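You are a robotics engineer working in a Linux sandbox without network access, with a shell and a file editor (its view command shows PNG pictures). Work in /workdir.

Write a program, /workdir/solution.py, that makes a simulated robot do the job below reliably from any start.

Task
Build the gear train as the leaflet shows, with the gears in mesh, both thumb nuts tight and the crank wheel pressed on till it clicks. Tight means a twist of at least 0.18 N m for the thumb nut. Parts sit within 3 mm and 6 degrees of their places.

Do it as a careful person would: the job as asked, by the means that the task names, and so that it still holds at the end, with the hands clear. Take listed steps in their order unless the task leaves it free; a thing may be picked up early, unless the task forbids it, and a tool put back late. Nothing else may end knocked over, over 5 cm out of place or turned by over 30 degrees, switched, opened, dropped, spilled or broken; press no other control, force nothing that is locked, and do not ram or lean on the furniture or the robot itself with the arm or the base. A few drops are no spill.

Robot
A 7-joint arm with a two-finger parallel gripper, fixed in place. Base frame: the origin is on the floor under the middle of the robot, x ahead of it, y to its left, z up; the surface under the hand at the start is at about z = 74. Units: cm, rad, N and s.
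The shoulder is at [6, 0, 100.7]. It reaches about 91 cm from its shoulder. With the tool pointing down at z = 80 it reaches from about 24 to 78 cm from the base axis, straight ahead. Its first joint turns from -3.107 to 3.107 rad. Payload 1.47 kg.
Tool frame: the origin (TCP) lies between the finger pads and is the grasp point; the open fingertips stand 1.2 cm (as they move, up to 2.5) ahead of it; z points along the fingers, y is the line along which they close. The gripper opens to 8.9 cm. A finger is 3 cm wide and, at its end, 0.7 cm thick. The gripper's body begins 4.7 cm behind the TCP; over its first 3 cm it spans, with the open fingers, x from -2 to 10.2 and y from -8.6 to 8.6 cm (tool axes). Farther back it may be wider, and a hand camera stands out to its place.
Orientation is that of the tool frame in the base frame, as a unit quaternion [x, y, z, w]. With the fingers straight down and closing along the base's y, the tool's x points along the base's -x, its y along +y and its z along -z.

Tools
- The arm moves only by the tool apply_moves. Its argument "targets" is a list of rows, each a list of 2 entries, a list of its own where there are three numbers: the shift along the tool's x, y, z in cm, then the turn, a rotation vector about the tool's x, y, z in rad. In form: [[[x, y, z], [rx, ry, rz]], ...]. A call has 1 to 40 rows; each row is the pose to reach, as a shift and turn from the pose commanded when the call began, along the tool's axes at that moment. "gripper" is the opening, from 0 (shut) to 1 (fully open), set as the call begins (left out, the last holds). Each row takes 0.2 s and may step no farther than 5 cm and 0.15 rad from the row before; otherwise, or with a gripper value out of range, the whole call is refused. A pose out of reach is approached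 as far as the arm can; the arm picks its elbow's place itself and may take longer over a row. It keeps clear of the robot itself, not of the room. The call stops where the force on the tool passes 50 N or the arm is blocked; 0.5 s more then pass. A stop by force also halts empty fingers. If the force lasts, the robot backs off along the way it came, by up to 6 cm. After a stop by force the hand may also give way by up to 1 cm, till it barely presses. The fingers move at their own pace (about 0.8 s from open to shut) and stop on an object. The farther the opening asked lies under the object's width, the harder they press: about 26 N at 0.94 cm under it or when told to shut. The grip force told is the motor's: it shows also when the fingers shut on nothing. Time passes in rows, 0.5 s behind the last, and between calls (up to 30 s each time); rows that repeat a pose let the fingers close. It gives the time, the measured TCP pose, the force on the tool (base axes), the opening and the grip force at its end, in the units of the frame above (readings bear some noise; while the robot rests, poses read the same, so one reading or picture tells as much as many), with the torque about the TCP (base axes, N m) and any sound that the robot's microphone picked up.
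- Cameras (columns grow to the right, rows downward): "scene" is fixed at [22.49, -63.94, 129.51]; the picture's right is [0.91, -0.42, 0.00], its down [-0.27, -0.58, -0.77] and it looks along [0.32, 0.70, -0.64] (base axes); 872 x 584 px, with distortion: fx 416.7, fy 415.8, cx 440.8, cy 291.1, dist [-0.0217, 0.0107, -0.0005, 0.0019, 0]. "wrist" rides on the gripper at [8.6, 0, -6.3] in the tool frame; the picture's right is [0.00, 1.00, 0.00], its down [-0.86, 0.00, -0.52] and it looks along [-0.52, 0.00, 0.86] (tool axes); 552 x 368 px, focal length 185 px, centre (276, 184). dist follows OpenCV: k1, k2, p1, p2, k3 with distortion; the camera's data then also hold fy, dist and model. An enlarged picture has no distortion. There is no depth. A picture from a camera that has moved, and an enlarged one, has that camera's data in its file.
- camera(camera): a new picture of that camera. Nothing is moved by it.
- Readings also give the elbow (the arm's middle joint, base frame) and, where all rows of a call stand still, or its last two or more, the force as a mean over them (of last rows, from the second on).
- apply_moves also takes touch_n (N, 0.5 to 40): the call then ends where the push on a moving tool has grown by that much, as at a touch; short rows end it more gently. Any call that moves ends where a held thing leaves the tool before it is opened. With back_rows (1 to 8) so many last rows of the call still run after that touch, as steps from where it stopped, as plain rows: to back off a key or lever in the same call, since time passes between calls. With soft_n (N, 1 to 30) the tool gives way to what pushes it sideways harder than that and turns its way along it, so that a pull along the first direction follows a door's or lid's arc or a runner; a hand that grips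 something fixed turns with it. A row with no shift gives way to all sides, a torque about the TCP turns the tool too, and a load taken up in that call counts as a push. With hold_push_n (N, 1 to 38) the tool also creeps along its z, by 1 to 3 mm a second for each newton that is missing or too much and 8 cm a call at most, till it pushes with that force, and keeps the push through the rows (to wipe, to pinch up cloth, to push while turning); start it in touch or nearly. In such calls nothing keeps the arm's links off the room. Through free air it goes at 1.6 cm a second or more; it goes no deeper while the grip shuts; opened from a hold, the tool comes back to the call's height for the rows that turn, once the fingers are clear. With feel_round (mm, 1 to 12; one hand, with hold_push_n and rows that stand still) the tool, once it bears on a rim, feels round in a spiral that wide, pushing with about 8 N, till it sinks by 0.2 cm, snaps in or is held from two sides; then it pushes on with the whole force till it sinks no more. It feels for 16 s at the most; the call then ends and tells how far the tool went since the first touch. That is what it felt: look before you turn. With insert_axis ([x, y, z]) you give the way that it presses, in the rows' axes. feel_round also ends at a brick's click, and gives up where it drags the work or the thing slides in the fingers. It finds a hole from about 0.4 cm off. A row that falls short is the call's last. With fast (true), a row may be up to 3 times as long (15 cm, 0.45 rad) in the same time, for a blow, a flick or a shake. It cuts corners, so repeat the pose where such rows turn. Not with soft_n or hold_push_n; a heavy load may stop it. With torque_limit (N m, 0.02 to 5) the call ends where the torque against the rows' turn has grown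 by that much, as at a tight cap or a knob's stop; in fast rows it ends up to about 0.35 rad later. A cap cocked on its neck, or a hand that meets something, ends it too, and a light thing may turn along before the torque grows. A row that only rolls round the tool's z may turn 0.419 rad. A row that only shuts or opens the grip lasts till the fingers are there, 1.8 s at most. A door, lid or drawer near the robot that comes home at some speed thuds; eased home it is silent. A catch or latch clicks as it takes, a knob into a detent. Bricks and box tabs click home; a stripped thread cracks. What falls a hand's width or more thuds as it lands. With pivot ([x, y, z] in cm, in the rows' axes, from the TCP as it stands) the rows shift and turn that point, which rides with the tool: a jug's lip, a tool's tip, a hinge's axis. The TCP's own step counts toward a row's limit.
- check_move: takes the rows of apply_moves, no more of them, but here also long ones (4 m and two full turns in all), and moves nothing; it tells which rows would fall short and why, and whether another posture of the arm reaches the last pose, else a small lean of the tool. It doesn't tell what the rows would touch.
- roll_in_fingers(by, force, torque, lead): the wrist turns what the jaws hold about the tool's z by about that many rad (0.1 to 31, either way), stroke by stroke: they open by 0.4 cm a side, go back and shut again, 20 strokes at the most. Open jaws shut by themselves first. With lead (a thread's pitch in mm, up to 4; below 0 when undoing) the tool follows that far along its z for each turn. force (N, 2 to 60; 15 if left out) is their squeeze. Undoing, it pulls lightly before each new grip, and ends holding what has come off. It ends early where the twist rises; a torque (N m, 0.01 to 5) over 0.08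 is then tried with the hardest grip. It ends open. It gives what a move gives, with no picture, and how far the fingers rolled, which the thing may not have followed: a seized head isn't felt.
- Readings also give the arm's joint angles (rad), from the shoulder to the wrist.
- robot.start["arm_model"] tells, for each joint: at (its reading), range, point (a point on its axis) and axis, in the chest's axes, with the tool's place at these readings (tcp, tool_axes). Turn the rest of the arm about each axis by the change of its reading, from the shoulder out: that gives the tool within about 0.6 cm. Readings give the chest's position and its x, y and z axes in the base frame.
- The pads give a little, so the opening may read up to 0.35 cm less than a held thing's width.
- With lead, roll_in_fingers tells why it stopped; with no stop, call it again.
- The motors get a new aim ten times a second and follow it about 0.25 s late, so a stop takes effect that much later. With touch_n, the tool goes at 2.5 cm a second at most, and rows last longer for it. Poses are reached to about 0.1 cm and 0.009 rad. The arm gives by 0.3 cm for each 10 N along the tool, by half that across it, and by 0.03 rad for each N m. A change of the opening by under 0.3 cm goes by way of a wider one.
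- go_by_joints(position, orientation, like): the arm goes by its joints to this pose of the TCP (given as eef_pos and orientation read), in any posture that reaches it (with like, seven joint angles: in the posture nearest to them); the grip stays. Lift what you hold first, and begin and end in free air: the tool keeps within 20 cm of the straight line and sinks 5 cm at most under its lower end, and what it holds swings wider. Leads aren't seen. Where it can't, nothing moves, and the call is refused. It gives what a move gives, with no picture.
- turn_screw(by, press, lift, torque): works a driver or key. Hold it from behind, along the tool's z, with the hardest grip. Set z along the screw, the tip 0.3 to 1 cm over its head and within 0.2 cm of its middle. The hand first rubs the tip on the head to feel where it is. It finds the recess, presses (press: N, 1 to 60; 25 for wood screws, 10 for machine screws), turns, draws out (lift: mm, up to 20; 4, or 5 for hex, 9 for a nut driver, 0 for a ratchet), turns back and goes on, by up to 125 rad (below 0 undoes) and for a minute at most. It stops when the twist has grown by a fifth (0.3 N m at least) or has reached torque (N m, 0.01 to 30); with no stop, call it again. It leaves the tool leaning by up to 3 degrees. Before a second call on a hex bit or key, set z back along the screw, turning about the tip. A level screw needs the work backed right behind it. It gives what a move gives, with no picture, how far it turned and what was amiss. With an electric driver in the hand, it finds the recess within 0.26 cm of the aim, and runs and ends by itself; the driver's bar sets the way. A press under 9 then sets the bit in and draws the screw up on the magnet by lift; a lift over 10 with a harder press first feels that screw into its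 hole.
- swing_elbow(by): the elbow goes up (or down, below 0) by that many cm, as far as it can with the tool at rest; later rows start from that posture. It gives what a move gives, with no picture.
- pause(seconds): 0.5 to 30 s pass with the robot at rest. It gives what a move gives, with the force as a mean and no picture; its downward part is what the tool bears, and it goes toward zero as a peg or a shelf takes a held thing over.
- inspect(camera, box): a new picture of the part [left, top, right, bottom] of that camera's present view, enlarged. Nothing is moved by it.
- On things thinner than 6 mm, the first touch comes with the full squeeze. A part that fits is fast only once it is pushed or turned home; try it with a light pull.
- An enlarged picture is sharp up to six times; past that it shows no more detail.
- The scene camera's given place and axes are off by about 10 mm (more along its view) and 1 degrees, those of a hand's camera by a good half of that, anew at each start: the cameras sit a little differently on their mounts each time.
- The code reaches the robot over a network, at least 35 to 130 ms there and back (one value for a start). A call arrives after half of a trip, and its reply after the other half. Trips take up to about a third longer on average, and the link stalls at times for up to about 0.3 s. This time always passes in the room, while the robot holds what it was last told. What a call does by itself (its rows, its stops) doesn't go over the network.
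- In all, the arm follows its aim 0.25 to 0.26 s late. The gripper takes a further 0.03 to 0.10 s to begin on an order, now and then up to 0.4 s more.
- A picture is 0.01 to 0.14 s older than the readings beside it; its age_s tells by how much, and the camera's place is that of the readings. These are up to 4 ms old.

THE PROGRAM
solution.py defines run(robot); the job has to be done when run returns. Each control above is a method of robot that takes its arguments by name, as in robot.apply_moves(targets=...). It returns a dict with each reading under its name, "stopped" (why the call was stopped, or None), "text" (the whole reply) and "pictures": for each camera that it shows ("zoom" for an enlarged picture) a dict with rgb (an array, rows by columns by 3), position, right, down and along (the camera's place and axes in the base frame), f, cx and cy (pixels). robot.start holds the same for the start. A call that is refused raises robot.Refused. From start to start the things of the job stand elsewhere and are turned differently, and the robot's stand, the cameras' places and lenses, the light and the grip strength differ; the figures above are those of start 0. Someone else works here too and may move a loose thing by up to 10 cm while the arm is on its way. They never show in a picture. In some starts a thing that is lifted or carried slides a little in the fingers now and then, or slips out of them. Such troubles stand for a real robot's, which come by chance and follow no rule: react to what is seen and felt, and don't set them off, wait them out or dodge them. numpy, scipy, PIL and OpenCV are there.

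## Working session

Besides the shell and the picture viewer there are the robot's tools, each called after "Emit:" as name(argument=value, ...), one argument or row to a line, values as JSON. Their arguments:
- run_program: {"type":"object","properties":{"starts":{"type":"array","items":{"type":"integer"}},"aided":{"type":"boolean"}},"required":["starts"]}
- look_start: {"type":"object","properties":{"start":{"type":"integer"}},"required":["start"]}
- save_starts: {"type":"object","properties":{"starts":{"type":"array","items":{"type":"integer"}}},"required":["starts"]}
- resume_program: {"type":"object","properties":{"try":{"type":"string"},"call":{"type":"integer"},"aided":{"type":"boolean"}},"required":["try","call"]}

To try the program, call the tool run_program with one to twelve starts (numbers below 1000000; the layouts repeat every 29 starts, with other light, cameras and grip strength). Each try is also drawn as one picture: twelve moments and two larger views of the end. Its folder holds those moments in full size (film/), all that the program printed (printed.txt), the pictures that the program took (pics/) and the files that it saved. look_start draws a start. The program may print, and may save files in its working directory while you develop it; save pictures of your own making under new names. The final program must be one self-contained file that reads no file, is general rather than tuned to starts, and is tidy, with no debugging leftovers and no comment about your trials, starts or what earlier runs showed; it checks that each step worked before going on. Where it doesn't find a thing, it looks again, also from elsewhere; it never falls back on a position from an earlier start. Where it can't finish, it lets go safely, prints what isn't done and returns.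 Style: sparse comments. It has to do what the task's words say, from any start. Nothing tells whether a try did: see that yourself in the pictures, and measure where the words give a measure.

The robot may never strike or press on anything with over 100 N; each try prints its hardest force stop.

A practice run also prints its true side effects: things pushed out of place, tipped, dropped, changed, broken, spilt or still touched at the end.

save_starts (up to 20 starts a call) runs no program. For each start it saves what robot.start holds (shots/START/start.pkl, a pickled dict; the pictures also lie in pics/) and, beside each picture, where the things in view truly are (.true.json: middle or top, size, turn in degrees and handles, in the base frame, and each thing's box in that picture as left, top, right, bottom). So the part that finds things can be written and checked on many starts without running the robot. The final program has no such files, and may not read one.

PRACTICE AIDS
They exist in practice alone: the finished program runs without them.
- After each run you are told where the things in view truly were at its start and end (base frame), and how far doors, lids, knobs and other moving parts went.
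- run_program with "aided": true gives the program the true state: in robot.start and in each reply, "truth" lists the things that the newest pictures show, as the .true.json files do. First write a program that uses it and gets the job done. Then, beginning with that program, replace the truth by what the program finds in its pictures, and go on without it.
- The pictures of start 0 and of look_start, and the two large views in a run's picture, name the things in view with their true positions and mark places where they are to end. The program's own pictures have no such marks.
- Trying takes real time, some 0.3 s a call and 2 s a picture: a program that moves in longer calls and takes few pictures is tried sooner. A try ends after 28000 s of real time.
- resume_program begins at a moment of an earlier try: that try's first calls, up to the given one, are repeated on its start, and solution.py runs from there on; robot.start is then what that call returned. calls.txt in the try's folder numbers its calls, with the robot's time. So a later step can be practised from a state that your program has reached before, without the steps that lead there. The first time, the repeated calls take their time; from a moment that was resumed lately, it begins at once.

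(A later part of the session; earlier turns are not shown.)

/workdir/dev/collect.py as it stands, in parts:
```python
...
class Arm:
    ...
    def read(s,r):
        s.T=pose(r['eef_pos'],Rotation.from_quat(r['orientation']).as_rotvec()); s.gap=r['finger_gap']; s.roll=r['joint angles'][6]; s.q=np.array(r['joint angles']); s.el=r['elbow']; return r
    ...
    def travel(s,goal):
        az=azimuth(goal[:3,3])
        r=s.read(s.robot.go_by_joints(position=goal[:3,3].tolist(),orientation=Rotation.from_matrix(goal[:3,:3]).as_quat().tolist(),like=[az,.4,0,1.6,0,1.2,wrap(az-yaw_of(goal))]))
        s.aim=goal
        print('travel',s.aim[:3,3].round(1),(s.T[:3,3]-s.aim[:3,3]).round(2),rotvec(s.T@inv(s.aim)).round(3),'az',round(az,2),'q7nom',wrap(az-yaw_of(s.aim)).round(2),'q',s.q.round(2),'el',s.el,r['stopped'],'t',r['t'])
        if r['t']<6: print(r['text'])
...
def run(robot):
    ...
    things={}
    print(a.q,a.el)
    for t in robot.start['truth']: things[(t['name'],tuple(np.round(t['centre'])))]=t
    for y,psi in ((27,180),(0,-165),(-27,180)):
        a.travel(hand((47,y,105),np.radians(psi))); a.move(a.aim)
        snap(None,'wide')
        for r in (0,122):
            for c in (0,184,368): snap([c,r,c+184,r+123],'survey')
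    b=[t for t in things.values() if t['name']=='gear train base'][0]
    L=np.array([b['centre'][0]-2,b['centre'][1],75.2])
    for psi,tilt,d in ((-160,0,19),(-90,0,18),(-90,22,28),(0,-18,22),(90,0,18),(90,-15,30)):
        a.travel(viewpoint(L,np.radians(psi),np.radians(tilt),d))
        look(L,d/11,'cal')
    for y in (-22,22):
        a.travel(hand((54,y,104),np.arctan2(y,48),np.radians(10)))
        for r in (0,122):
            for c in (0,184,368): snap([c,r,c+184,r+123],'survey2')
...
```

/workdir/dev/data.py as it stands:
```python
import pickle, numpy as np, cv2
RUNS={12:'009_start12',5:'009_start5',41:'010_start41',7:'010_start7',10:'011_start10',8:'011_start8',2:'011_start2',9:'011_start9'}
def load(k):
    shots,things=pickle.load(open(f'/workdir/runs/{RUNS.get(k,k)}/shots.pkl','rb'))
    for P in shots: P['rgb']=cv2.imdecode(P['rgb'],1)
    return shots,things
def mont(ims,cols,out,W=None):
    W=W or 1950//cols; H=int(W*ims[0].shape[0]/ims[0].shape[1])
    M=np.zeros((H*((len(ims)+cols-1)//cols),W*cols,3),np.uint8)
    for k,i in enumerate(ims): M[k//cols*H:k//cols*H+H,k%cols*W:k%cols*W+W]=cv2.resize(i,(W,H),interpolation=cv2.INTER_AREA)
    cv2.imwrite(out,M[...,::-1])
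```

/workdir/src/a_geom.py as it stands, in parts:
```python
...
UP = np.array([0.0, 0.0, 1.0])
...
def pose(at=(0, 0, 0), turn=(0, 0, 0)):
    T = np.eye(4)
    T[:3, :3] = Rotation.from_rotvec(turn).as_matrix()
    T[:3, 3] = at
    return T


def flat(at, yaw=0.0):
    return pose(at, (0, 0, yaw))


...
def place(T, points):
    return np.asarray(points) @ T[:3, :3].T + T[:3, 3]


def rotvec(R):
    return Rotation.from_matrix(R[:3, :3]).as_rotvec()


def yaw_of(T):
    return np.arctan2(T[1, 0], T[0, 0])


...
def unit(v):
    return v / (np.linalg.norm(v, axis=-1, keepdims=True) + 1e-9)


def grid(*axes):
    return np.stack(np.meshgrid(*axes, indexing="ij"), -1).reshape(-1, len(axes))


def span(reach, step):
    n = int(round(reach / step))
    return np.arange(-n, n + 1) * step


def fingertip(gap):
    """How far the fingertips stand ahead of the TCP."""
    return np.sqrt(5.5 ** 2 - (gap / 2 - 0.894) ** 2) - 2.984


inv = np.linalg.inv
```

View /workdir/pics/a.png

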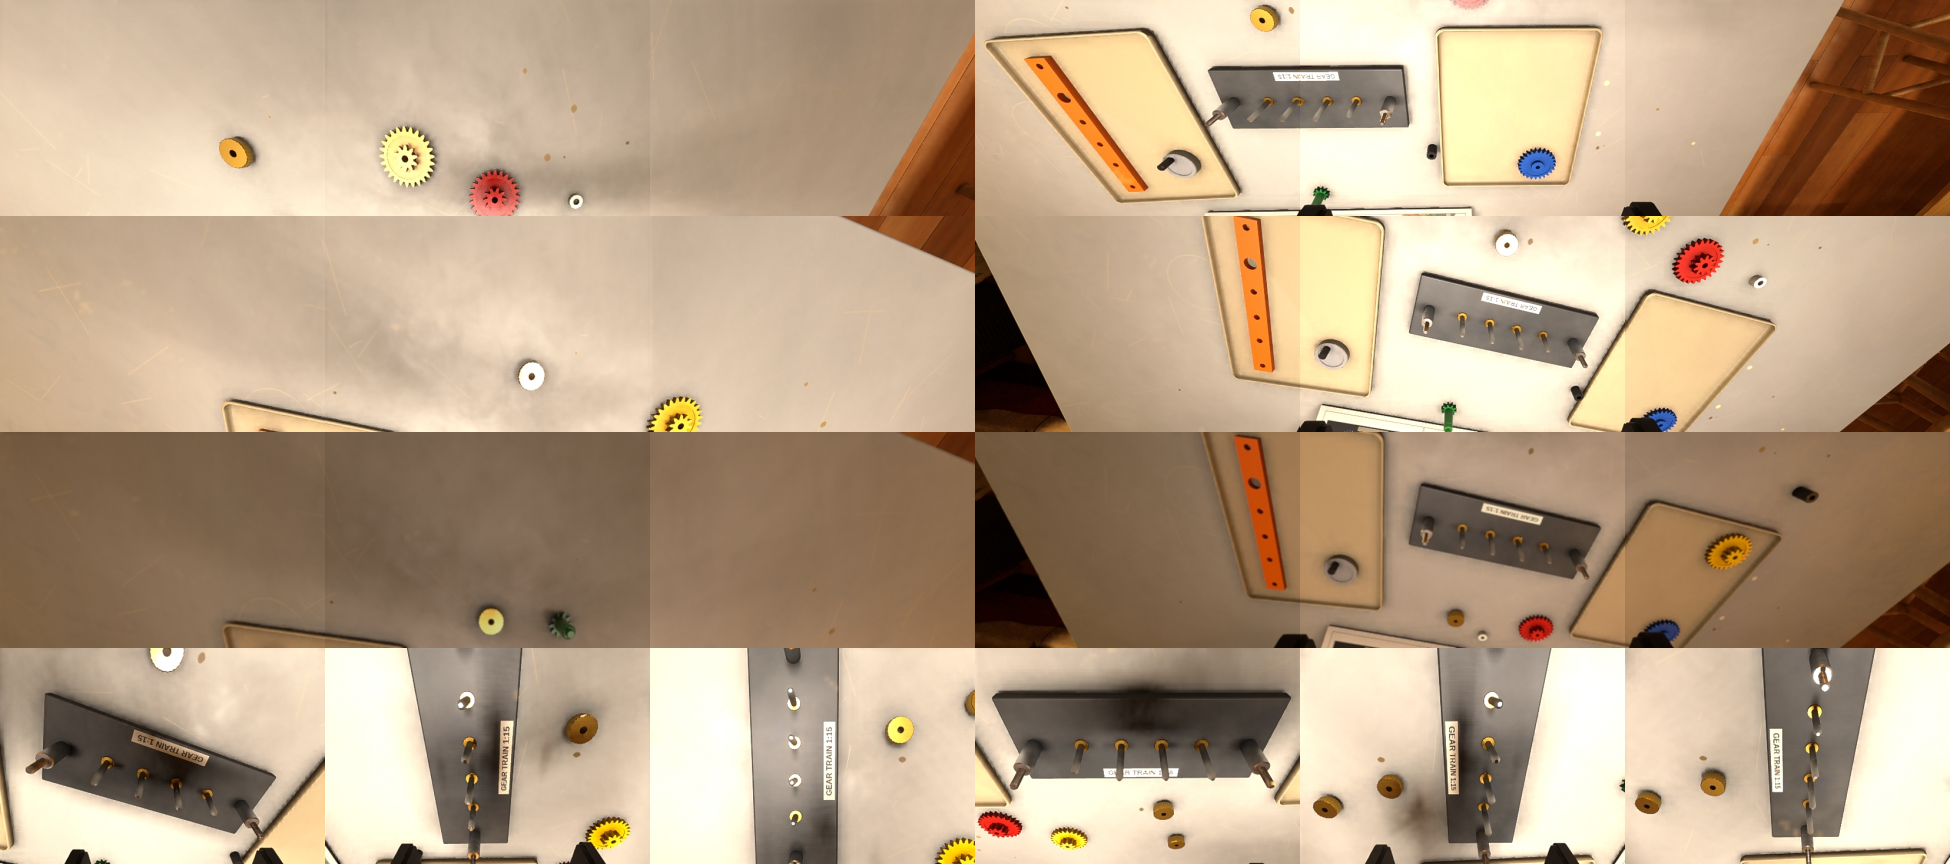

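View /workdir/pics/b.png

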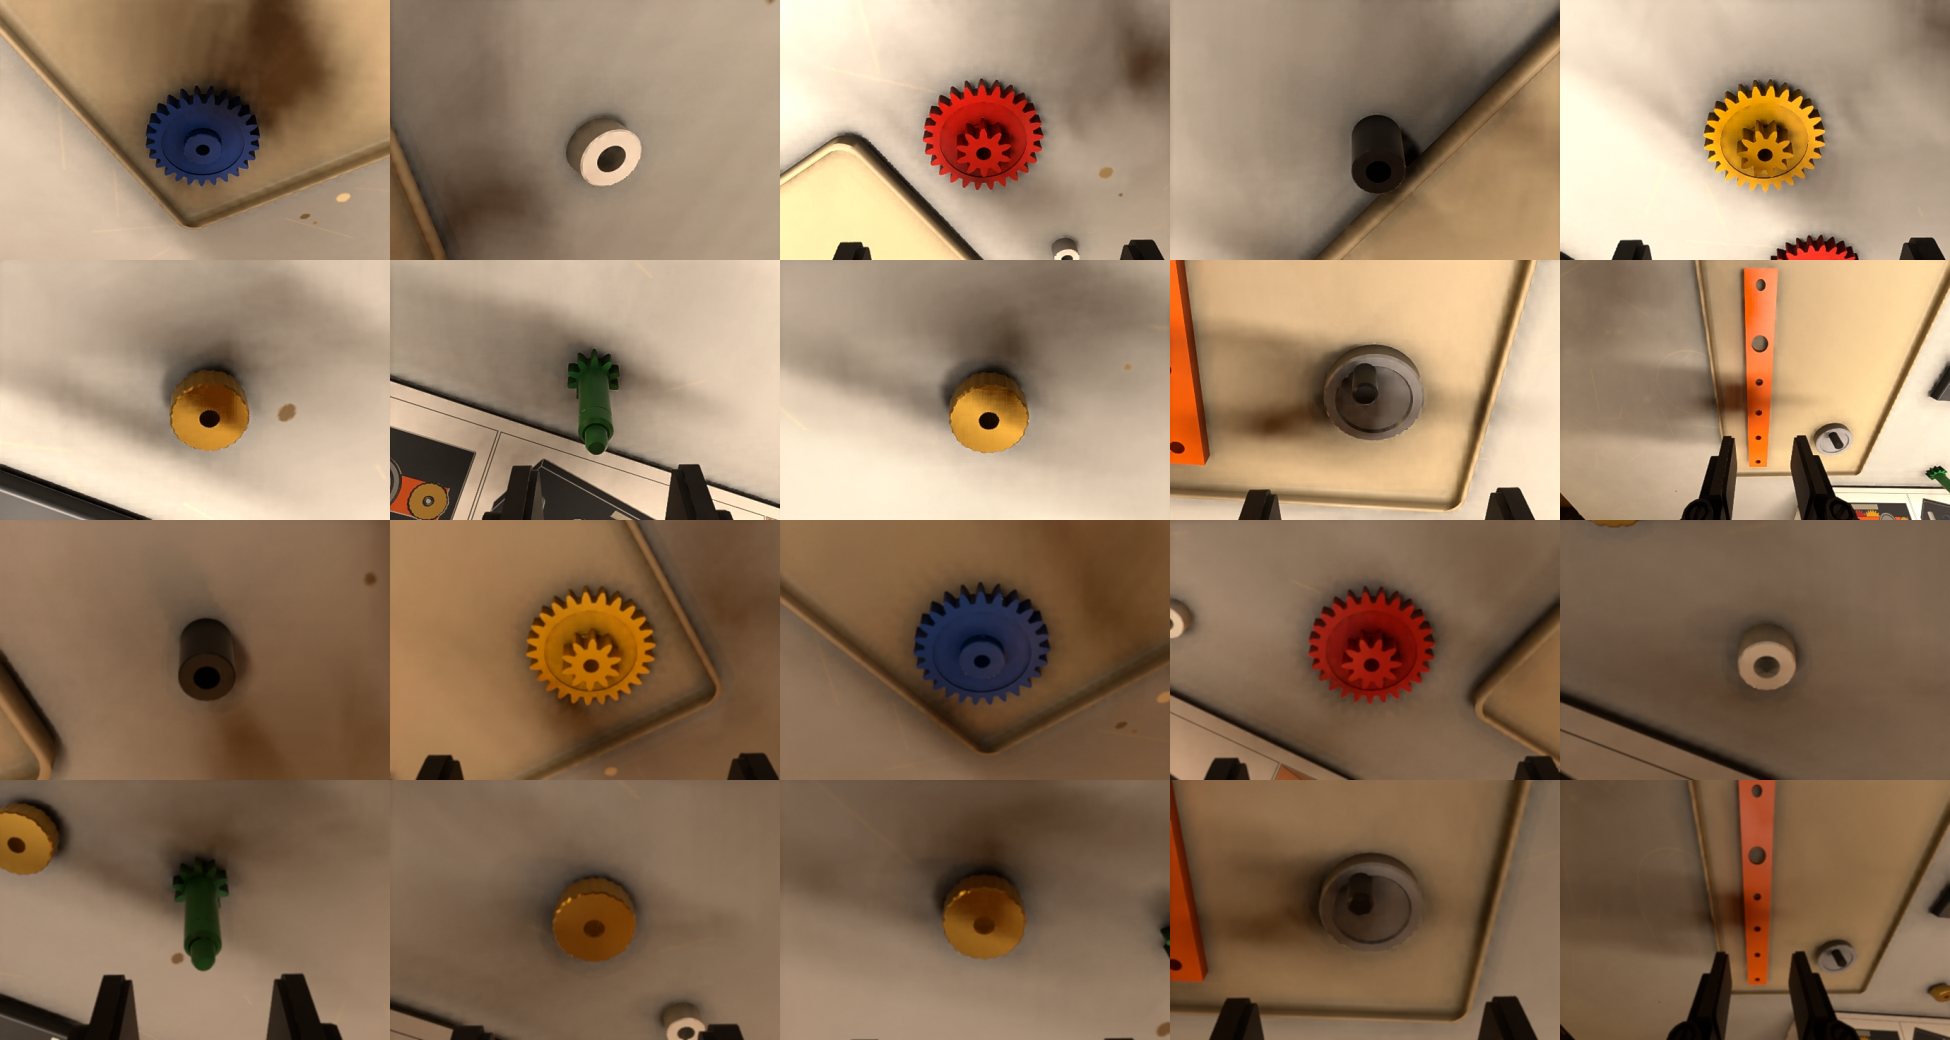

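```bash
cd /workdir; cat > src/b_shapes.py <<'E'


# Shapes. An edge is a short segment, given as its middle and its direction times its length.

def segments(corners, step):
    pieces = []
    for a, b in zip(corners[:-1], corners[1:]):
        n = max(1, int(round(np.linalg.norm(b - a) / step)))
        pieces += [(a + (b - a) * (i + 0.5) / n, (b - a) / n) for i in range(n)]
    return np.array(pieces)


def ring(radius, z, x=0.0):
    a = np.linspace(0, 2 * np.pi, int(max(20, 24 * radius)) + 1)
    return segments(np.c_[x + radius * np.cos(a), radius * np.sin(a), z + 0 * a], 9)


def oblong(length, width, z, y=0.0, step=0.4):
    corners = np.array([(1, 1), (-1, 1), (-1, -1), (1, -1), (1, 1)]) * (length / 2, width / 2)
    return segments(np.c_[corners + (0, y), np.full(5, z)], step)


def teeth(count, z, phase=0.0):
    pitch = count / 10
    flank = np.array([(pitch - 0.17, 0.155), (pitch, 0.14), (pitch + 0.19, 0.055)])
    outline = np.c_[np.r_[flank * (1, -1), flank[::-1]], np.full(6, z)]
    turns = phase + 2 * np.pi * np.arange(count) / count
    return np.concatenate([segments(place(flat((0, 0, 0), a), outline), 9) for a in turns])


def behind(points, eye, drum):
    """Which points an upright drum (x, y, radius, bottom, top) hides from the eye."""
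    x, y, radius, low, high = drum
    ray = eye - points
    ends = np.sort((np.array([low, high]) - points[:, 2:]) / (ray[:, 2:] + 1e-9), axis=1).clip(0, 1)
    off = points[:, :2] - (x, y)
    nearest = -(off * ray[:, :2]).sum(1) / ((ray[:, :2] ** 2).sum(1) + 1e-9)
    nearest = nearest.clip(ends[:, 0], ends[:, 1])
    miss = np.linalg.norm(off + nearest[:, None] * ray[:, :2], axis=1)
    return (ends[:, 1] - ends[:, 0] > 1e-3) & (miss < radius - 0.02)


class Shape:
    """face: the level edges a thing is searched by; period: the turn after which they repeat."""

    def __init__(self, face, period=0.0, lines=(), drums=(), blocks=(), slab=None):
        self.face, self.period, self.drums, self.slab = face, period, drums, slab
        self.solids = list(drums) + list(blocks)
        self.lines = np.concatenate([face, *lines])
        self.radius = np.linalg.norm(face[:, 0, :2], axis=1).max()

    def edges(self, eye):
        edges = [self.lines]
        for x, y, radius, low, high in self.drums:
            view = eye[:2] - (x, y)
            open_angle = np.arccos(min(1.0, radius / (np.linalg.norm(view) + 1e-9)))
            for a in np.arctan2(view[1], view[0]) + np.array([-1, 1]) * open_angle:
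                side = (x + radius * np.cos(a), y + radius * np.sin(a))
                edges.append(segments(np.array([(*side, low), (*side, high)]), 0.2))
        if self.slab is not None:
            outward = np.cross(self.slab[:, 1], UP)
            edges.append(self.slab[((eye - self.slab[:, 0]) * outward).sum(1) < 0])
        edges = np.concatenate(edges)
        for solid in self.solids:
            edges = edges[~behind(edges[:, 0], eye, solid)]
        return edges


def spacer(height):
    return Shape(np.r_[ring(0.7, height), ring(0.33, height)], lines=[ring(0.7, 0)],
                 drums=[(0, 0, 0.7, 0, height)])


def cog(hub, top):
    return Shape(teeth(25, 0.8), 2 * np.pi / 25, [ring(0.33, top)], blocks=[(0, 0, hub, 0.8, top)])


STUDS = (9.6, -9.6)
PLATE_TOP, TRAY_FLOOR, TRAY_RIM, PIN_TOPS = 1.2, 0.4, 1.2, 6.8
BASE = Shape(np.r_[oblong(7.55, 1.11, 1.22, 3.37, 0.2), oblong(23, 8.5, 1.2)], 2 * np.pi,
             blocks=[(u, 0, 0.45, 1.2, 5.9) for u in (5.4, 1.8, -1.8, -5.4)]
             + [(u, 0, 0.9, 1.2, 6.6) for u in STUDS], slab=oblong(23, 8.5, 1.1))
BASE.lines = oblong(7.55, 1.11, 1.22, 3.37, 0.2)
TRAYS = [Shape(oblong(length, 19, 1.1, step=0.8), np.pi) for length in (24, 26)]
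LEAFLET = Shape(segments(np.array([(-21, 0, 0.1), (21, 0, 0.1)]), 0.8), np.pi)
BRIDGE = Shape(np.concatenate([oblong(21.2, 2.4, 0.8), ring(0.7, 0.8, 5.4)]
                              + [ring(0.35, 0.8, u) for u in (*STUDS, 1.8, -1.8, -5.4)]), 2 * np.pi)
PINION = Shape(teeth(10, 0.8), 2 * np.pi / 10, [ring(0.64, 4.5), ring(0.39, 5.2)],
               drums=[(0, 0, 0.64, 0.8, 4.5), (0, 0, 0.39, 4.7, 5.2)])
NUT = Shape(np.r_[ring(1.27, 1.4), ring(0.3, 1.4)], lines=[ring(1.28, 0.3)], drums=[(0, 0, 1.28, 0.3, 1.4)])
CRANK = Shape(np.r_[ring(2.2, 1.2), ring(1.75, 1.2)], lines=[ring(2.2, 0)], drums=[(0, 0, 2.2, 0, 1.2)])
E
cat > src/c_view.py <<'E'


# Pictures and the fitting of shapes to them.

def sample(image, pixels):
    return map_coordinates(image, [pixels[..., 1], pixels[..., 0]], order=1, mode="nearest")


class View:
    def __init__(self, picture, tool, gap, mount, cover=()):
        self.rgb, self.tool, self.gap, self.mount, self.cover = picture["rgb"], tool, gap, mount, cover
        self.f, self.centre = picture["f"], np.array([picture["cx"], picture["cy"]]) - 0.5
        self.size = np.array(self.rgb.shape[1::-1])
        light = cv2.GaussianBlur(np.log(self.rgb.astype(np.float32) + 25), (0, 0), 1.0)
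        gy, gx = np.gradient(light, axis=(0, 1))
        self.grey = light.mean(2)
        self.slant = ((gx + 1j * gy) ** 2).mean(2)
        self.power = (gx ** 2 + gy ** 2).mean(2)
        across = np.exp(0.5j * np.angle(self.slant))
        rows, cols = np.indices(self.power.shape, np.float32)
        crest = np.ones(self.power.shape, bool)
        for way in (-1, 1):
            crest &= self.power >= cv2.remap(self.power, cols + way * across.real, rows + way * across.imag,
                                             cv2.INTER_LINEAR, borderMode=cv2.BORDER_REPLICATE)
        self.crests = (crest * across ** 2 * self.power / (self.power + 0.012 ** 2)).astype(np.complex64)
        self.spreads = {}

    @property
    def camera(self):
        return self.tool @ self.mount

    def pixel(self, points, camera=None):
        p = place(inv(self.camera if camera is None else camera), points)
        return self.centre + self.f * p[..., :2] / np.maximum(p[..., 2:], 1e-3)

    def onto(self, pixels, z):
        camera = self.camera
        ray = np.c_[(pixels - self.centre) / self.f, np.ones(len(pixels))] @ camera[:3, :3].T
        return camera[:3, 3] + ray * (z - camera[2, 3]) / np.minimum(ray[:, 2:], -1e-3)

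    def scale(self, point):
        return self.f / np.linalg.norm(self.camera[:3, 3] - point)

    def sees(self, points):
        pixels = self.pixel(points)
        free = ((pixels > 2) & (pixels < self.size - 3)).all(1)
        local, eye = place(inv(self.tool), points), self.mount[:3, 3]
        for x in (-1.7, 0.0, 1.7):
            share = (x - eye[0]) / (local[:, 0] - eye[0] + 1e-9)
            _, y, z = (eye + share[:, None] * (local - eye)).T
            side, above = np.abs(y) - self.gap / 2, fingertip(self.gap) + 0.2 - z
            free &= ~((share > 0) & (share < 1) & (above > 0) & (side > 0) & (side < 1.1 + 0.5 * above))
        for drum in self.cover:
            free &= ~behind(points, self.camera[:3, 3], drum)
        return free

    def edges(self, shape, T):
        """The shape's edges in sight, and what share of its near side they are."""
        edges = shape.edges(place(inv(T), self.camera[:3, 3]))
        seen = self.sees(place(T, edges[:, 0]))
        return edges[seen], seen.mean()

    def spread(self, sigma):
        """Edge directions (as doubled angles), smeared by sigma pixels."""
        sigma = 1.4 ** round(np.log(max(sigma, 1.0)) / np.log(1.4))
        if sigma not in self.spreads:
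            blur = cv2.GaussianBlur(self.crests.view(np.float32).reshape(*self.crests.shape, 2), (0, 0), sigma)
            blur = (blur[..., 0] + 1j * blur[..., 1]) * (2.5 * sigma)
            self.spreads[sigma] = blur / np.maximum(1, np.abs(blur))
        return self.spreads[sigma]

    def colour(self, points):
        cols, rows = np.round(self.pixel(points)).astype(int).clip(0, self.size - 1).T
        return np.median(self.rgb[rows, cols], axis=0) + 5.0


def scores(views, shape, poses, slack):
    """For each pose, the share of the shape's edges that the pictures show within slack cm."""
    poses = np.asarray(poses)
    middle = poses[len(poses) // 2]
    total, weight = np.zeros(len(poses)), 0.0
    for view in views:
        edges, share = view.edges(shape, middle)
        if len(edges) < 8:
            continue
        local = inv(view.camera) @ poses
        p, d = (edges[:, i] @ local[:, :3, :3].transpose(0, 2, 1) for i in (0, 1))
        p = p + local[:, None, :3, 3]
        at = p[..., :2] / p[..., 2:]
        along = (d[..., 0] - at[..., 0] * d[..., 2]) + 1j * (d[..., 1] - at[..., 1] * d[..., 2])
        cols, rows = np.moveaxis(np.rint(view.centre + view.f * at).astype(int).clip(0, view.size - 1), -1, 0)
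        found = view.spread(slack * view.scale(middle[:3, 3]))[rows, cols]
        total -= share * (found * along.conj() ** 2 / (np.abs(along) ** 2 + 1e-12)).real.mean(1)
        weight += share
    return total / max(weight, 0.25)


def search(views, shape, T, reach, step, turns=(0.0,), axes=np.eye(3)[:2]):
    """The best pose on a grid of shifts along two axes and of turns about the shape's own."""
    shifts = grid(span(reach, step), span(reach, step)) @ axes
    best = []
    for turn in turns:
        poses = np.repeat((T @ pose(turn=turn * UP if np.isscalar(turn) else turn))[None], len(shifts), 0)
        poses[:, :3, 3] += shifts
        found = scores(views, shape, poses, 0.6 * step)
        best.append((found.max(), poses[found.argmax()]))
    return max(best, key=lambda b: b[0])


def trace(view, shape, T, window):
    """For each edge of the shape, the nearest like edge of the picture within window cm."""
    edges, _ = view.edges(shape, T)
    points = edges[:, 0]
    pixels = view.pixel(place(T, points))
    normals = unit(view.pixel(place(T, points + 0.01 * edges[:, 1])) - pixels)[:, ::-1] * (1, -1)
    reach = max(2.5, window * view.scale(T[:3, 3]))
    offsets = span(reach, 0.5)
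    line = pixels[:, None] + offsets[:, None] * normals[:, None]
    turned = ((normals[:, 0] - 1j * normals[:, 1]) ** 2)[:, None]
    strength = np.sqrt((sample(view.slant, line) * turned).real.clip(0))
    left, mid, right = strength[:, :-2], strength[:, 1:-1], strength[:, 2:]
    merit = (mid >= left) * (mid > right) * mid / (mid + 0.03) * np.exp(-(offsets[1:-1] / reach) ** 2)
    pick = (np.arange(len(points)), merit.argmax(1))
    bend = np.minimum(left[pick] - 2 * mid[pick] + right[pick], -1e-9)
    offset = offsets[1:-1][pick[1]] + 0.25 * ((left[pick] - right[pick]) / bend).clip(-1, 1)
    found = pixels + offset[:, None] * normals
    weight = (merit[pick] > 0) * mid[pick] ** 2 / (mid[pick] ** 2 + 0.015 ** 2)
    darker = np.sign(sample(view.grey, found - normals) - sample(view.grey, found + normals))
    return points, found, normals * darker[:, None], weight


def solve(misfit, weights, x, doubt, soft):
    """Robust least squares; doubt is how far each unknown may be from zero."""
    for _ in range(4):
        r = misfit(x)
        J = np.array([misfit(x + d) - r for d in 1e-4 * np.eye(len(x))]).T / 1e-4
        w = weights / (1 + (r / soft) ** 2) / 4
        x = x - np.linalg.solve(J.T @ (w[:, None] * J) + np.diag(doubt ** -2), J.T @ (w * r) + x / doubt ** 2)
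    return x


def fit(views, shape, T, doubt, window=0.3, axes=np.eye(3)):
    """Refines a pose by shifts along and turns about the given axes; gives its score too."""
    doubt = np.maximum(doubt, 1e-5)
    x = np.zeros(6)

    def moved(x):
        return pose(T[:3, 3] + axes @ x[:3], axes @ x[3:]) @ pose(turn=rotvec(T))

    for reach in (window, window / 2, window / 4):
        traces = [trace(view, shape, moved(x), reach) for view in views]

        def misfit(x):
            U = moved(x)
            return np.concatenate([((view.pixel(place(U, p)) - found) * normals).sum(1)
                                   for view, (p, found, normals, _) in zip(views, traces)])

        soft = max(0.7, reach / 3 * views[0].scale(T[:3, 3]))
        x = solve(misfit, np.concatenate([t[3] for t in traces]), x, doubt, soft)
    return scores(views, shape, [moved(x)], 0.05)[0], moved(x)


def calibrate(views, base):
    """Corrects the camera's mount, which the views share, so that they all agree on the base."""
    mount = views[0].mount
    given = mount.copy()
    starts = [search([view], BASE, base, 1.6, 0.2, span(0.04, 0.02))[1] for view in views]
    starts = [fit([view], BASE, T, (1, 1, 1, 0.02, 0.02, 0.05), 0.5)[1] for view, T in zip(views, starts)]
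    doubt = np.array([0.6, 0.6, 0.6, 0.015, 0.015, 0.015, 2, 2, 0.1, 0.1, 1])
    x = np.zeros(11)

    def moved(x):
        return flat(base[:3, 3] + x[6:9], yaw_of(base) + x[9])

    for soft in (30.0, 3.0, 1.0, 0.6):
        traces = [trace(view, BASE, T, 0.15) for view, T in zip(views, starts)]

        def misfit(x):
            M, T = given @ pose(x[:3], x[3:6]), moved(x)
            return np.concatenate([((view.pixel(place(T, p), view.tool @ M) - found) * normals).sum(1) + x[10]
                                   for view, (p, found, normals, _) in zip(views, traces)])

        x = solve(misfit, np.concatenate([t[3] for t in traces]), x, doubt, soft)
        mount[:] = given @ pose(x[:3], x[3:6])
        if soft < 10:
            starts = [moved(x)] * len(views)
    return scores(views, BASE, [moved(x)], 0.05)[0], moved(x)


def sweep(views, shape, floor, area, cell, count, turns=None):
    """Likely poses of a shape standing on the floor anywhere in the area (two corners)."""
    z = floor + np.median(shape.face[:, 0, 2])
    low = np.array(area[0], float)
    cells = np.ceil((area[1] - low) / cell).astype(int)
    coarse = np.c_[low + cell * grid(np.arange(4, cells[0] + 8, 8), np.arange(4, cells[1] + 8, 8)), ]
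    coarse = np.c_[coarse, np.full(len(coarse), z)]
    votes, watchers = np.zeros(cells, np.complex64), 0.0
    for view in views:
        rows, cols = np.nonzero(np.abs(view.crests) > 0.3)
        crest = view.crests[rows, cols]
        along = 1j * np.exp(0.5j * np.angle(crest))
        pixels = np.c_[cols, rows].astype(float)
        points = view.onto(pixels, z)
        way = (view.onto(pixels + np.c_[along.real, along.imag], z) - points)[:, :2] @ (1, 1j)
        index = np.rint((points[:, :2] - low) / cell).astype(int)
        keep = ((index >= 0) & (index < cells)).all(1) & view.sees(points)
        np.add.at(votes, tuple(index[keep].T), (np.abs(crest) * way ** 2 / (np.abs(way) + 1e-9))[keep] / cell)
        watchers = watchers + view.sees(coarse)
    watchers = np.kron(watchers.reshape(-1, len(np.arange(4, cells[1] + 8, 8))), np.ones((8, 8)))
    votes /= np.maximum(watchers[:cells[0], :cells[1]], 1)
    planes = [cv2.GaussianBlur(np.ascontiguousarray(p), (0, 0), 1.0) * 2.5 for p in (votes.real, votes.imag)]
    planes = [p / np.maximum(1, np.hypot(*planes)) for p in planes]
    if turns is None:
        turns = np.arange(0, shape.period + 1e-6, 2 * cell / shape.radius)
    half = int(shape.radius / cell) + 2
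    best, turned = np.full(cells, -1.0, np.float32), np.zeros(cells, np.float32)
    for turn in turns:
        at, way = (shape.face[:, i, :2] @ (1, 1j) * np.exp(1j * turn) for i in (0, 1))
        kernel = np.zeros((2 * half + 1,) * 2, np.complex64)
        index = np.rint(np.array([at.real, at.imag]) / cell).astype(int) + half
        np.add.at(kernel, tuple(index), (way / np.abs(way)) ** 2 / len(way))
        found = sum(cv2.filter2D(p, -1, np.ascontiguousarray(k), borderType=cv2.BORDER_CONSTANT)
                    for p, k in zip(planes, (kernel.real, kernel.imag)))
        turned[found > best] = turn
        best = np.maximum(best, found)
    peaks = np.argwhere((best == maximum_filter(best, int(1.2 / cell) * 2 + 1)) & (best > 0.1))
    peaks = peaks[np.argsort(-best[tuple(peaks.T)])[:count]]
    return [flat((*(low + cell * p), floor), turned[tuple(p)]) for p in peaks]
E
cat > dev/lib.py <<'E'
import glob,sys,time
sys.path.insert(0,'/workdir/dev')
from data import *
for f in sorted(glob.glob('/workdir/src/[a-z]_*.py')): exec(compile(open(f).read(),f,'exec'))
np.set_printoptions(suppress=True,precision=3,linewidth=200)
M0=np.eye(4); M0[:3,:3]=np.array([[0,1,0],[-.8559,0,-.5172],[-.5172,0,.8559]]).T; M0[:3,3]=[8.6,0,-6.3]
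def mkviews(S,src='cam'):
    mount=M0.copy(); out=[]
    off=np.median([P['position']-(P['T']@M0)[:3,3] for P in S],0)
    for P in S:
        T=P['T']
        if src=='cam':
            C=pose(P['position']-off,rotvec(np.array([P['right'],P['down'],P['along']]).T)); T=C@inv(M0)
        v=View(P,T,P['gap'],mount); v.tag=P['tag']; v.P=P; out.append(v)
    return out
def draw(v,shape,T,im=None,col=(0,255,0),k=2):
    im=cv2.resize(v.rgb,None,fx=k,fy=k,interpolation=cv2.INTER_CUBIC) if im is None else im
    e,_=v.edges(shape,T)
    for p,d in e:
        a,b=(v.pixel(place(T,np.array([p-d*.3,p+d*.3])))+.5)*k-.5
        cv2.line(im,tuple((a*16).astype(int)),tuple((b*16).astype(int)),col,1,cv2.LINE_AA,4)
    return im
E
cat > dev/u1.py <<'E'
from lib import *
for k in RUNS:
    S,things=load(k)
    b=[t for t in things if t['name']=='gear train base'][0]
    for src in('cam','eef'):
        V=mkviews(S,src); t0=time.time()
        sv=[v for v in V if v.tag=='survey']
        c=sweep(sv,BASE,74,((30,-50),(90,50)),.4,4)
        sc=[search(sv,BASE,T,.6,.3,span(.03,.03)) for T in c]
        s,T=max(sc,key=lambda x:x[0]); t1=time.time()
        s2,B=calibrate([v for v in V if v.tag=='cal'],T)
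        D=inv(M0)@V[0].mount
        print(k,src,[round(x[0],2) for x in sc],(T[:2,3]-b['centre'][:2]).round(2),round(yaw_of(T),2),'cal',round(s2,2),B[:3,3]-[*b['centre'][:2],74],round(yaw_of(B)-np.pi/2,4),'mount',(V[0].mount-M0)[:3,3],rotvec(D)*1000,round(t1-t0,1),round(time.time()-t1,1))
E
cd dev; python u1.py
```

```text
12 cam [np.float64(0.68), np.float64(0.47), np.float64(0.7), np.float64(0.32)] [ 3.9 30.2] 0.03 cal 0.0 [ 3.9 30.2  0. ] -1.5408 mount [0. 0. 0.] [0. 0. 0.] 3.7 0.3
12 eef [np.float64(0.62), np.float64(0.47), np.float64(0.43), np.float64(0.69)] [ 3.8 30.2] 0.03 cal 0.0 [ 3.8 30.2  0. ] -1.5408 mount [0. 0. 0.] [0. 0. 0.] 3.3 0.5
5 cam [np.float64(0.55), np.float64(0.69), np.float64(0.47), np.float64(0.43)] [ 3.  30.6] 0.0 cal 0.0 [ 3.  30.6  0. ] -1.5708 mount [0. 0. 0.] [0. 0. 0.] 2.8 0.3
5 eef [np.float64(0.52), np.float64(0.71), np.float64(0.41), np.float64(0.34)] [ 3.  30.6] 0.0 cal 0.0 [ 3.  30.6  0. ] -1.5708 mount [0. 0. 0.] [0. 0. 0.] 3.6 0.4
41 cam [np.float64(0.63), np.float64(0.51), np.float64(0.7), np.float64(0.47)] [ 3.4 30.6] 0.0 cal 0.0 [ 3.4 30.6  0. ] -1.5708 mount [0. 0. 0.] [0. 0. 0.] 3.0 0.3
41 eef [np.float64(0.6), np.float64(0.49), np.float64(0.72), np.float64(0.44)] [ 3.4 30.6] 0.0 cal 0.0 [ 3.4 30.6  0. ] -1.5708 mount [0. 0. 0.] [0. 0. 0.] 3.0 0.3
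7 cam [np.float64(0.67), np.float64(0.57), np.float64(0.54), np.float64(0.4)] [0.  0.4] 1.57 cal 0.24 [-0.059  0.115  0.105] -0.0129 mount [-0.783 -0.979  1.924] [ -9.511 -12.261  11.579] 3.1 1.0
7 eef [np.float64(0.67), np.float64(0.53), np.float64(0.58), np.float64(0.53)] [0.  0.4] 1.57 cal 0.21 [0.004 0.081 0.121] -0.0026 mount [-1.009 -1.003  1.828] [ 2.092 -7.13   4.554] 3.6 0.8
10 cam [np.float64(0.79), np.float64(0.54), np.float64(0.57), np.float64(0.65)] [-0.4  0.1] 1.57 cal 0.44 [ 0.205  0.271 -0.013] 0.0048 mount [-1.748  0.064 -0.081] [ 6.416 -7.397 -4.227] 3.1 0.7
10 eef [np.float64(0.81), np.float64(0.55), np.float64(0.59), np.float64(0.65)] [-0.4  0.4] 1.57 cal 0.46 [0.004 0.136 0.008] 0.0141 mount [-1.2    0.05  -0.088] [  4.783  -5.28  -13.388] 2.9 0.7
8 cam [np.float64(0.63), np.float64(0.56), np.float64(0.42), np.float64(0.42)] [-0.7  0.4] 1.57 cal 0.19 [ 0.032  0.046 -0.021] 0.0153 mount [ 0.008 -1.203  0.148] [-10.2     2.71    1.939] 2.9 0.7
8 eef [np.float64(0.62), np.float64(0.56), np.float64(0.43), np.float64(0.43)] [-0.7  0.4] 1.57 cal 0.19 [ 0.011 -0.012 -0.059] 0.0092 mount [ 0.021 -1.089  0.143] [-8.082 -2.396  5.151] 3.0 0.6
2 cam [np.float64(0.67), np.float64(0.49), np.float64(0.63), np.float64(0.45)] [ 0.4 -0.2] 1.57 cal 0.52 [-0.023 -0.09  -0.05 ] -0.0071 mount [ 0.356 -0.036  0.488] [ 0.729  5.079 15.816] 3.0 0.7
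2 eef [np.float64(0.66), np.float64(0.48), np.float64(0.59), np.float64(0.46)] [ 0.7 -0.2] 1.57 cal 0.38 [ 0.022 -0.    -0.044] 0.0221 mount [ 0.236 -0.422  0.482] [ 7.094 31.26  -7.983] 2.9 0.6
9 cam [np.float64(0.48), np.float64(0.58), np.float64(0.38), np.float64(0.38)] [ 2.9 29. ] 0.0 cal 0.0 [ 2.9 29.   0. ] -1.5708 mount [0. 0. 0.] [0. 0. 0.] 3.2 0.5
9 eef [np.float64(0.5), np.float64(0.57), np.float64(0.4), np.float64(0.4)] [ 2.9 29.6] 0.0 cal 0.0 [ 2.9 29.6  0. ] -1.5708 mount [0. 0. 0.] [0. 0. 0.] 3.0 0.3
```

```bash
cd /workdir; python - <<'E'
s=open('src/b_shapes.py').read()
s=s.replace('''    """face: the level edges a thing is searched by; period: the turn after which they repeat."""

    def __init__(self, face, period=0.0, lines=(), drums=(), blocks=(), slab=None):
        self.face, self.period, self.drums, self.slab = face, period, drums, slab
        self.solids = list(drums) + list(blocks)
        self.lines = np.concatenate([face, *lines])
''','''    """face: the level edges a thing is searched by; period: the turn after which they repeat."""

    fold = 2

    def __init__(self, face, period=0.0, lines=(), drums=(), blocks=()):
        self.face, self.period, self.drums = face, period, drums
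        self.solids = list(drums) + list(blocks)
        self.lines = np.concatenate([face, *lines])
''')
s=s.replace('''        if self.slab is not None:
            outward = np.cross(self.slab[:, 1], UP)
            edges.append(self.slab[((eye - self.slab[:, 0]) * outward).sum(1) < 0])
        edges = np.concatenate(edges)
        for solid in self.solids:
            edges = edges[~behind(edges[:, 0], eye, solid)]
        return edges
''','''        return self.unhidden(np.concatenate(edges), eye)

    def unhidden(self, edges, eye):
        for solid in self.solids:
            edges = edges[~behind(edges[:, 0], eye, solid)]
        return edges


class Base(Shape):
    """A dark plate with a light label; its edges run with the darker side on their left."""

    fold = 1

    def __init__(self):
        self.label = oblong(7.55, 1.11, 1.22, 3.37, 0.2) * [[1], [-1]]
        self.rim = oblong(23, 8.5, 1.1)
        pins = [(u, 0, 0.45, 1.2, 5.9) for u in AXLES] + [(u, 0, 0.9, 1.2, 6.6) for u in STUDS]
        super().__init__(np.r_[self.label, self.rim], 2 * np.pi, blocks=pins)

    def edges(self, eye):
        turned_away = ((eye - self.rim[:, 0]) * np.cross(self.rim[:, 1], UP)).sum(1) < 0
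        return self.unhidden(np.r_[self.label, self.rim[turned_away]], eye)
''')
i=s.index('STUDS = '); j=s.index('TRAYS = ')
s=s[:i]+'''AXLES, STUDS = (5.4, 1.8, -1.8, -5.4), (9.6, -9.6)
TRAY_FLOOR, TRAY_RIM, PIN_TOPS = 0.4, 1.2, 6.8
BASE = Base()
'''+s[j:]
open('src/b_shapes.py','w').write(s)

s=open('src/c_view.py').read()
s=s.replace('''        self.grey = light.mean(2)
        self.slant = ((gx + 1j * gy) ** 2).mean(2)
        self.power = (gx ** 2 + gy ** 2).mean(2)
        across = np.exp(0.5j * np.angle(self.slant))
        rows, cols = np.indices(self.power.shape, np.float32)
        crest = np.ones(self.power.shape, bool)
        for way in (-1, 1):
            crest &= self.power >= cv2.remap(self.power, cols + way * across.real, rows + way * across.imag,
                                             cv2.INTER_LINEAR, borderMode=cv2.BORDER_REPLICATE)
        self.crests = (crest * across ** 2 * self.power / (self.power + 0.012 ** 2)).astype(np.complex64)
''','''        slope = gx + 1j * gy
        self.slopes = {fold: (slope ** fold).mean(2) for fold in (1, 2)}
        power = np.abs(self.slopes[2])
        across = np.exp(0.5j * np.angle(self.slopes[2]))
        across[(across.conj() * self.slopes[1]).real < 0] *= -1
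        rows, cols = np.indices(power.shape, np.float32)
        crest = np.ones(power.shape, bool)
        for way in (across, -across):
            crest &= power >= cv2.remap(power, cols + way.real, rows + way.imag, cv2.INTER_LINEAR,
                                        borderMode=cv2.BORDER_REPLICATE)
        self.crests = crest * across * power / (power + 0.012 ** 2)
''')
i=s.index('    def spread('); j=s.index('    def colour(')
s=s[:i]+'''    def spread(self, sigma, fold):
        """The edges' normals, smeared by sigma pixels; folded twice, light and dark side count alike."""
        sigma = 1.4 ** round(np.log(max(sigma, 1.0)) / np.log(1.4))
        if (sigma, fold) not in self.spreads:
            self.spreads[sigma, fold] = smear(folded(self.crests, fold), sigma)
        return self.spreads[sigma, fold]

'''+s[j:]
s=s.replace('''class View:''','''def folded(z, fold):
    return z if fold == 1 else z * z / (np.abs(z) + 1e-9)


def smear(field, sigma):
    real, imag = (cv2.GaussianBlur(np.float32(part), (0, 0), sigma) for part in (field.real, field.imag))
    field = (real + 1j * imag) * np.float32(2.5 * sigma)
    return field / np.maximum(1, np.abs(field))


class View:''')
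s=s.replace('''        found = view.spread(slack * view.scale(middle[:3, 3]))[rows, cols]
        total -= share * (found * along.conj() ** 2 / (np.abs(along) ** 2 + 1e-12)).real.mean(1)
''','''        found = view.spread(slack * view.scale(middle[:3, 3]), shape.fold)[rows, cols]
        normals = 1j * along / (np.abs(along) + 1e-9)
        total += share * (found * normals.conj() ** shape.fold).real.mean(1)
''')
s=s.replace('''[:, ::-1] * (1, -1)
''','''[:, ::-1] * (-1, 1)
''')
s=s.replace('''    turned = ((normals[:, 0] - 1j * normals[:, 1]) ** 2)[:, None]
    strength = np.sqrt((sample(view.slant, line) * turned).real.clip(0))
''','''    turned = (normals @ (1, -1j))[:, None] ** shape.fold
    strength = (sample(view.slopes[shape.fold], line) * turned).real.clip(0) ** (1 / shape.fold)
''')
s=s.replace('''    darker = np.sign(sample(view.grey, found - normals) - sample(view.grey, found + normals))
    return points, found, normals * darker[:, None], weight''','''    return points, found, normals, weight''')
i=s.index('def sweep(')
s=s[:i]+'''def sweep(views, shape, floor, area, cell, count, turns=None):
    """Likely poses of a shape standing on the floor anywhere in the area (two corners)."""
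    z = floor + np.median(shape.face[:, 0, 2])
    low = np.array(area[0], float)
    blocks = np.ceil((area[1] - low) / (8 * cell)).astype(int)
    probes = np.r_[low, z] + cell * grid(*(4 + 8 * np.arange(n) for n in blocks), [0])
    votes, watchers = np.zeros(8 * blocks, complex), 0
    for view in views:
        rows, cols = np.nonzero(np.abs(view.crests) > 0.3)
        crest, pixels = view.crests[rows, cols], np.c_[cols, rows]
        points = view.onto(pixels, z)
        along = (view.onto(pixels + np.c_[crest.imag, -crest.real], z) - points)[:, :2] @ (1, 1j)
        index = np.rint((points[:, :2] - low) / cell).astype(int)
        keep = ((index >= 0) & (index < votes.shape)).all(1) & view.sees(points)
        np.add.at(votes, tuple(index[keep].T), folded(along[keep] / cell, shape.fold))
        watchers = watchers + view.sees(probes)
    votes = smear(votes / np.kron(np.maximum(watchers, 1).reshape(blocks), np.ones((8, 8))), 1.0)
    if turns is None:
        turns = np.arange(0, shape.period + 1e-6, 2 * cell / shape.radius)
    half = int(shape.radius / cell) + 2
    best, turned = np.full(votes.shape, -1.0), np.zeros(votes.shape)
    for turn in turns:
        at, along = (shape.face[:, i, :2] @ (1, 1j) * np.exp(1j * turn) for i in (0, 1))
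        kernel = np.zeros((2 * half + 1,) * 2, np.complex64)
        index = np.rint(np.array([at.real, at.imag]) / cell).astype(int) + half
        np.add.at(kernel, tuple(index), (along / np.abs(along)) ** shape.fold / len(along))
        found = sum(cv2.filter2D(part(votes).copy(), -1, part(kernel).copy(), borderType=cv2.BORDER_CONSTANT)
                    for part in (np.real, np.imag))
        turned[found > best] = turn
        best = np.maximum(best, found)
    peaks = np.argwhere((best == maximum_filter(best, int(1.2 / cell) * 2 + 1)) & (best > 0.1))
    peaks = peaks[np.argsort(-best[tuple(peaks.T)])[:count]]
    return [flat((*(low + cell * p), floor), turned[tuple(p)]) for p in peaks]
'''
open('src/c_view.py','w').write(s)
E
cd dev; sed -i 's/\[round(x\[0\],2) for x in sc\]/np.array([x[0] for x in sc]).round(2)/' u1.py; python u1.py
```

```text
12 cam [0.61 0.41 0.38 0.18] [0.7 0.3] 1.57 cal -0.02 [0.08  0.1   0.052] 0.0005 mount [ 0.8   -0.917  0.513] [7.012 8.175 6.428] 3.6 0.9
12 eef [0.56 0.36 0.37 0.22] [0.7 0.3] 1.57 cal -0.03 [0.02  0.098 0.065] 0.002 mount [ 0.749 -0.956  0.405] [11.132 11.639  6.912] 4.3 1.2
5 cam [0.41 0.35 0.36 0.19] [-0.4  0.7] 1.57 cal 0.23 [ 0.097 -0.095  0.007] -0.0078 mount [-0.132 -0.719  1.675] [-21.684   2.702  12.772] 3.6 1.0
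5 eef [0.41 0.31 0.35 0.28] [-0.1 -0.2] 1.57 cal 0.25 [ 0.142 -0.077  0.004] -0.0024 mount [-0.116 -0.829  1.728] [-21.302   6.505   9.372] 3.1 0.7
41 cam [0.56 0.4  0.4  0.15] [-0.1  0.4] 1.54 cal 0.22 [ 0.03  -0.209  0.072] -0.0132 mount [-0.189 -0.684  0.979] [-13.078 -16.508   2.489] 3.2 0.7
41 eef [0.45 0.38 0.35 0.17] [0.  0.4] 1.54 cal 0.23 [ 0.024 -0.184  0.096] -0.022 mount [-0.154 -0.67   0.908] [-12.579 -16.729   9.07 ] 3.4 0.9
7 cam [0.51 0.34 0.31 0.21] [-0.1  0.8] 1.57 cal 0.2 [-0.05   0.098  0.108] -0.0196 mount [-0.752 -1.09   1.916] [-10.16   -8.908  16.98 ] 3.7 1.0
7 eef [0.53 0.36 0.33 0.21] [-0.1  1.4] 1.57 cal 0.19 [-0.028  0.066  0.025] -0.0092 mount [-0.767 -1.082  2.021] [-9.548 -6.231  8.006] 3.4 1.0
10 cam [0.66 0.46 0.45 0.22] [-0.5  0.3] 1.57 cal 0.44 [0.199 0.004 0.034] 0.0082 mount [-1.716  0.032 -0.088] [10.16  -4.916 -6.506] 4.3 1.1
10 eef [0.72 0.49 0.48 0.22] [-0.4  0.3] 1.57 cal 0.45 [ 0.     0.171 -0.018] 0.0071 mount [-1.244 -0.018 -0.061] [ 7.297 -3.936 -4.52 ] 4.2 1.2
8 cam [0.48 0.28 0.3  0.21] [-0.4  0.4] 1.6 cal 0.06 [ 0.091  0.071 -0.007] 0.0261 mount [ 0.038 -1.106  0.915] [-16.053  -1.678  11.556] 4.2 1.0
8 eef [0.46 0.26 0.27 0.18] [-0.1  0.4] 1.57 cal 0.19 [ 0.032 -0.013 -0.013] 0.0047 mount [-0.002 -1.048  0.083] [-6.705 -4.134  8.111] 3.7 1.0
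2 cam [0.51 0.38 0.34 0.12] [ 0.4 -0.2] 1.57 cal 0.5 [-0.029 -0.157  0.015] -0.0146 mount [ 0.453 -0.001  0.382] [ 4.181  2.055 19.809] 4.4 1.2
2 eef [0.51 0.34 0.39 0.13] [ 0.7 -0.2] 1.57 cal 0.5 [ 0.015 -0.101  0.028] -0.0141 mount [ 0.409 -0.007  0.348] [ 6.671  3.122 18.38 ] 3.8 0.9
9 cam [0.42 0.13 0.19 0.28] [ 0.1 -0.6] 1.57 cal 0.06 [0.02  0.011 0.021] 0.0117 mount [-1.458  1.365  1.651] [-5.023 27.743  3.247] 3.8 1.1
9 eef [0.41 0.13 0.28 0.2 ] [ 0.1 -0.6] 1.57 cal 0.1 [-0.049  0.05   0.022] 0.0036 mount [-1.487  1.723  1.351] [1.994 9.645 1.869] 3.8 0.9
```

```bash
cd /workdir/dev; cat > u2.py <<'E'
from lib import *
S,things=load(8)
V=mkviews(S,'eef'); cv=[v for v in V if v.tag=='cal']
base=flat((58,-2,74),np.pi/2); ims=[]
for v in cv:
    s,T=search([v], BASE, base, 1.6, 0.2, span(0.04, 0.02))
    s2,U=fit([v], BASE, T, (1, 1, 1, 0.02, 0.02, 0.05), 0.5)
    print(s,T[:3,3],s2,U[:3,3],rotvec(U@inv(base)))
    ims.append(draw(v,BASE,U,draw(v,BASE,T,col=(255,0,255))))
mont(ims,3,'../pics/a.png')
E
python u2.py
```

```text
0.8820260415859156 [57.8 -1.6 74. ] 0.935910622093882 [57.733 -1.541 73.981] [-0.008  0.016  0.011]
0.6230344697344143 [57.4 -2.  74. ] 0.8717114670951763 [57.474 -2.121 74.013] [-0.01   0.004  0.012]
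0.5931751214309585 [57.4 -0.8 74. ] 0.7927965459019639 [57.448 -0.934 74.037] [-0.009  0.005  0.011]
0.7293175007818533 [58.2 -2.6 74. ] 0.8856410629759562 [58.228 -2.529 74.005] [ 0.006 -0.001  0.01 ]
0.6889096389705616 [58.6 -2.  74. ] 0.8920028921669018 [58.53  -1.908 73.979] [0.01  0.012 0.01 ]
0.7116310331522242 [58.6 -1.8 74. ] 0.8823439529300071 [58.543 -1.856 73.851] [0.008 0.011 0.009]
```

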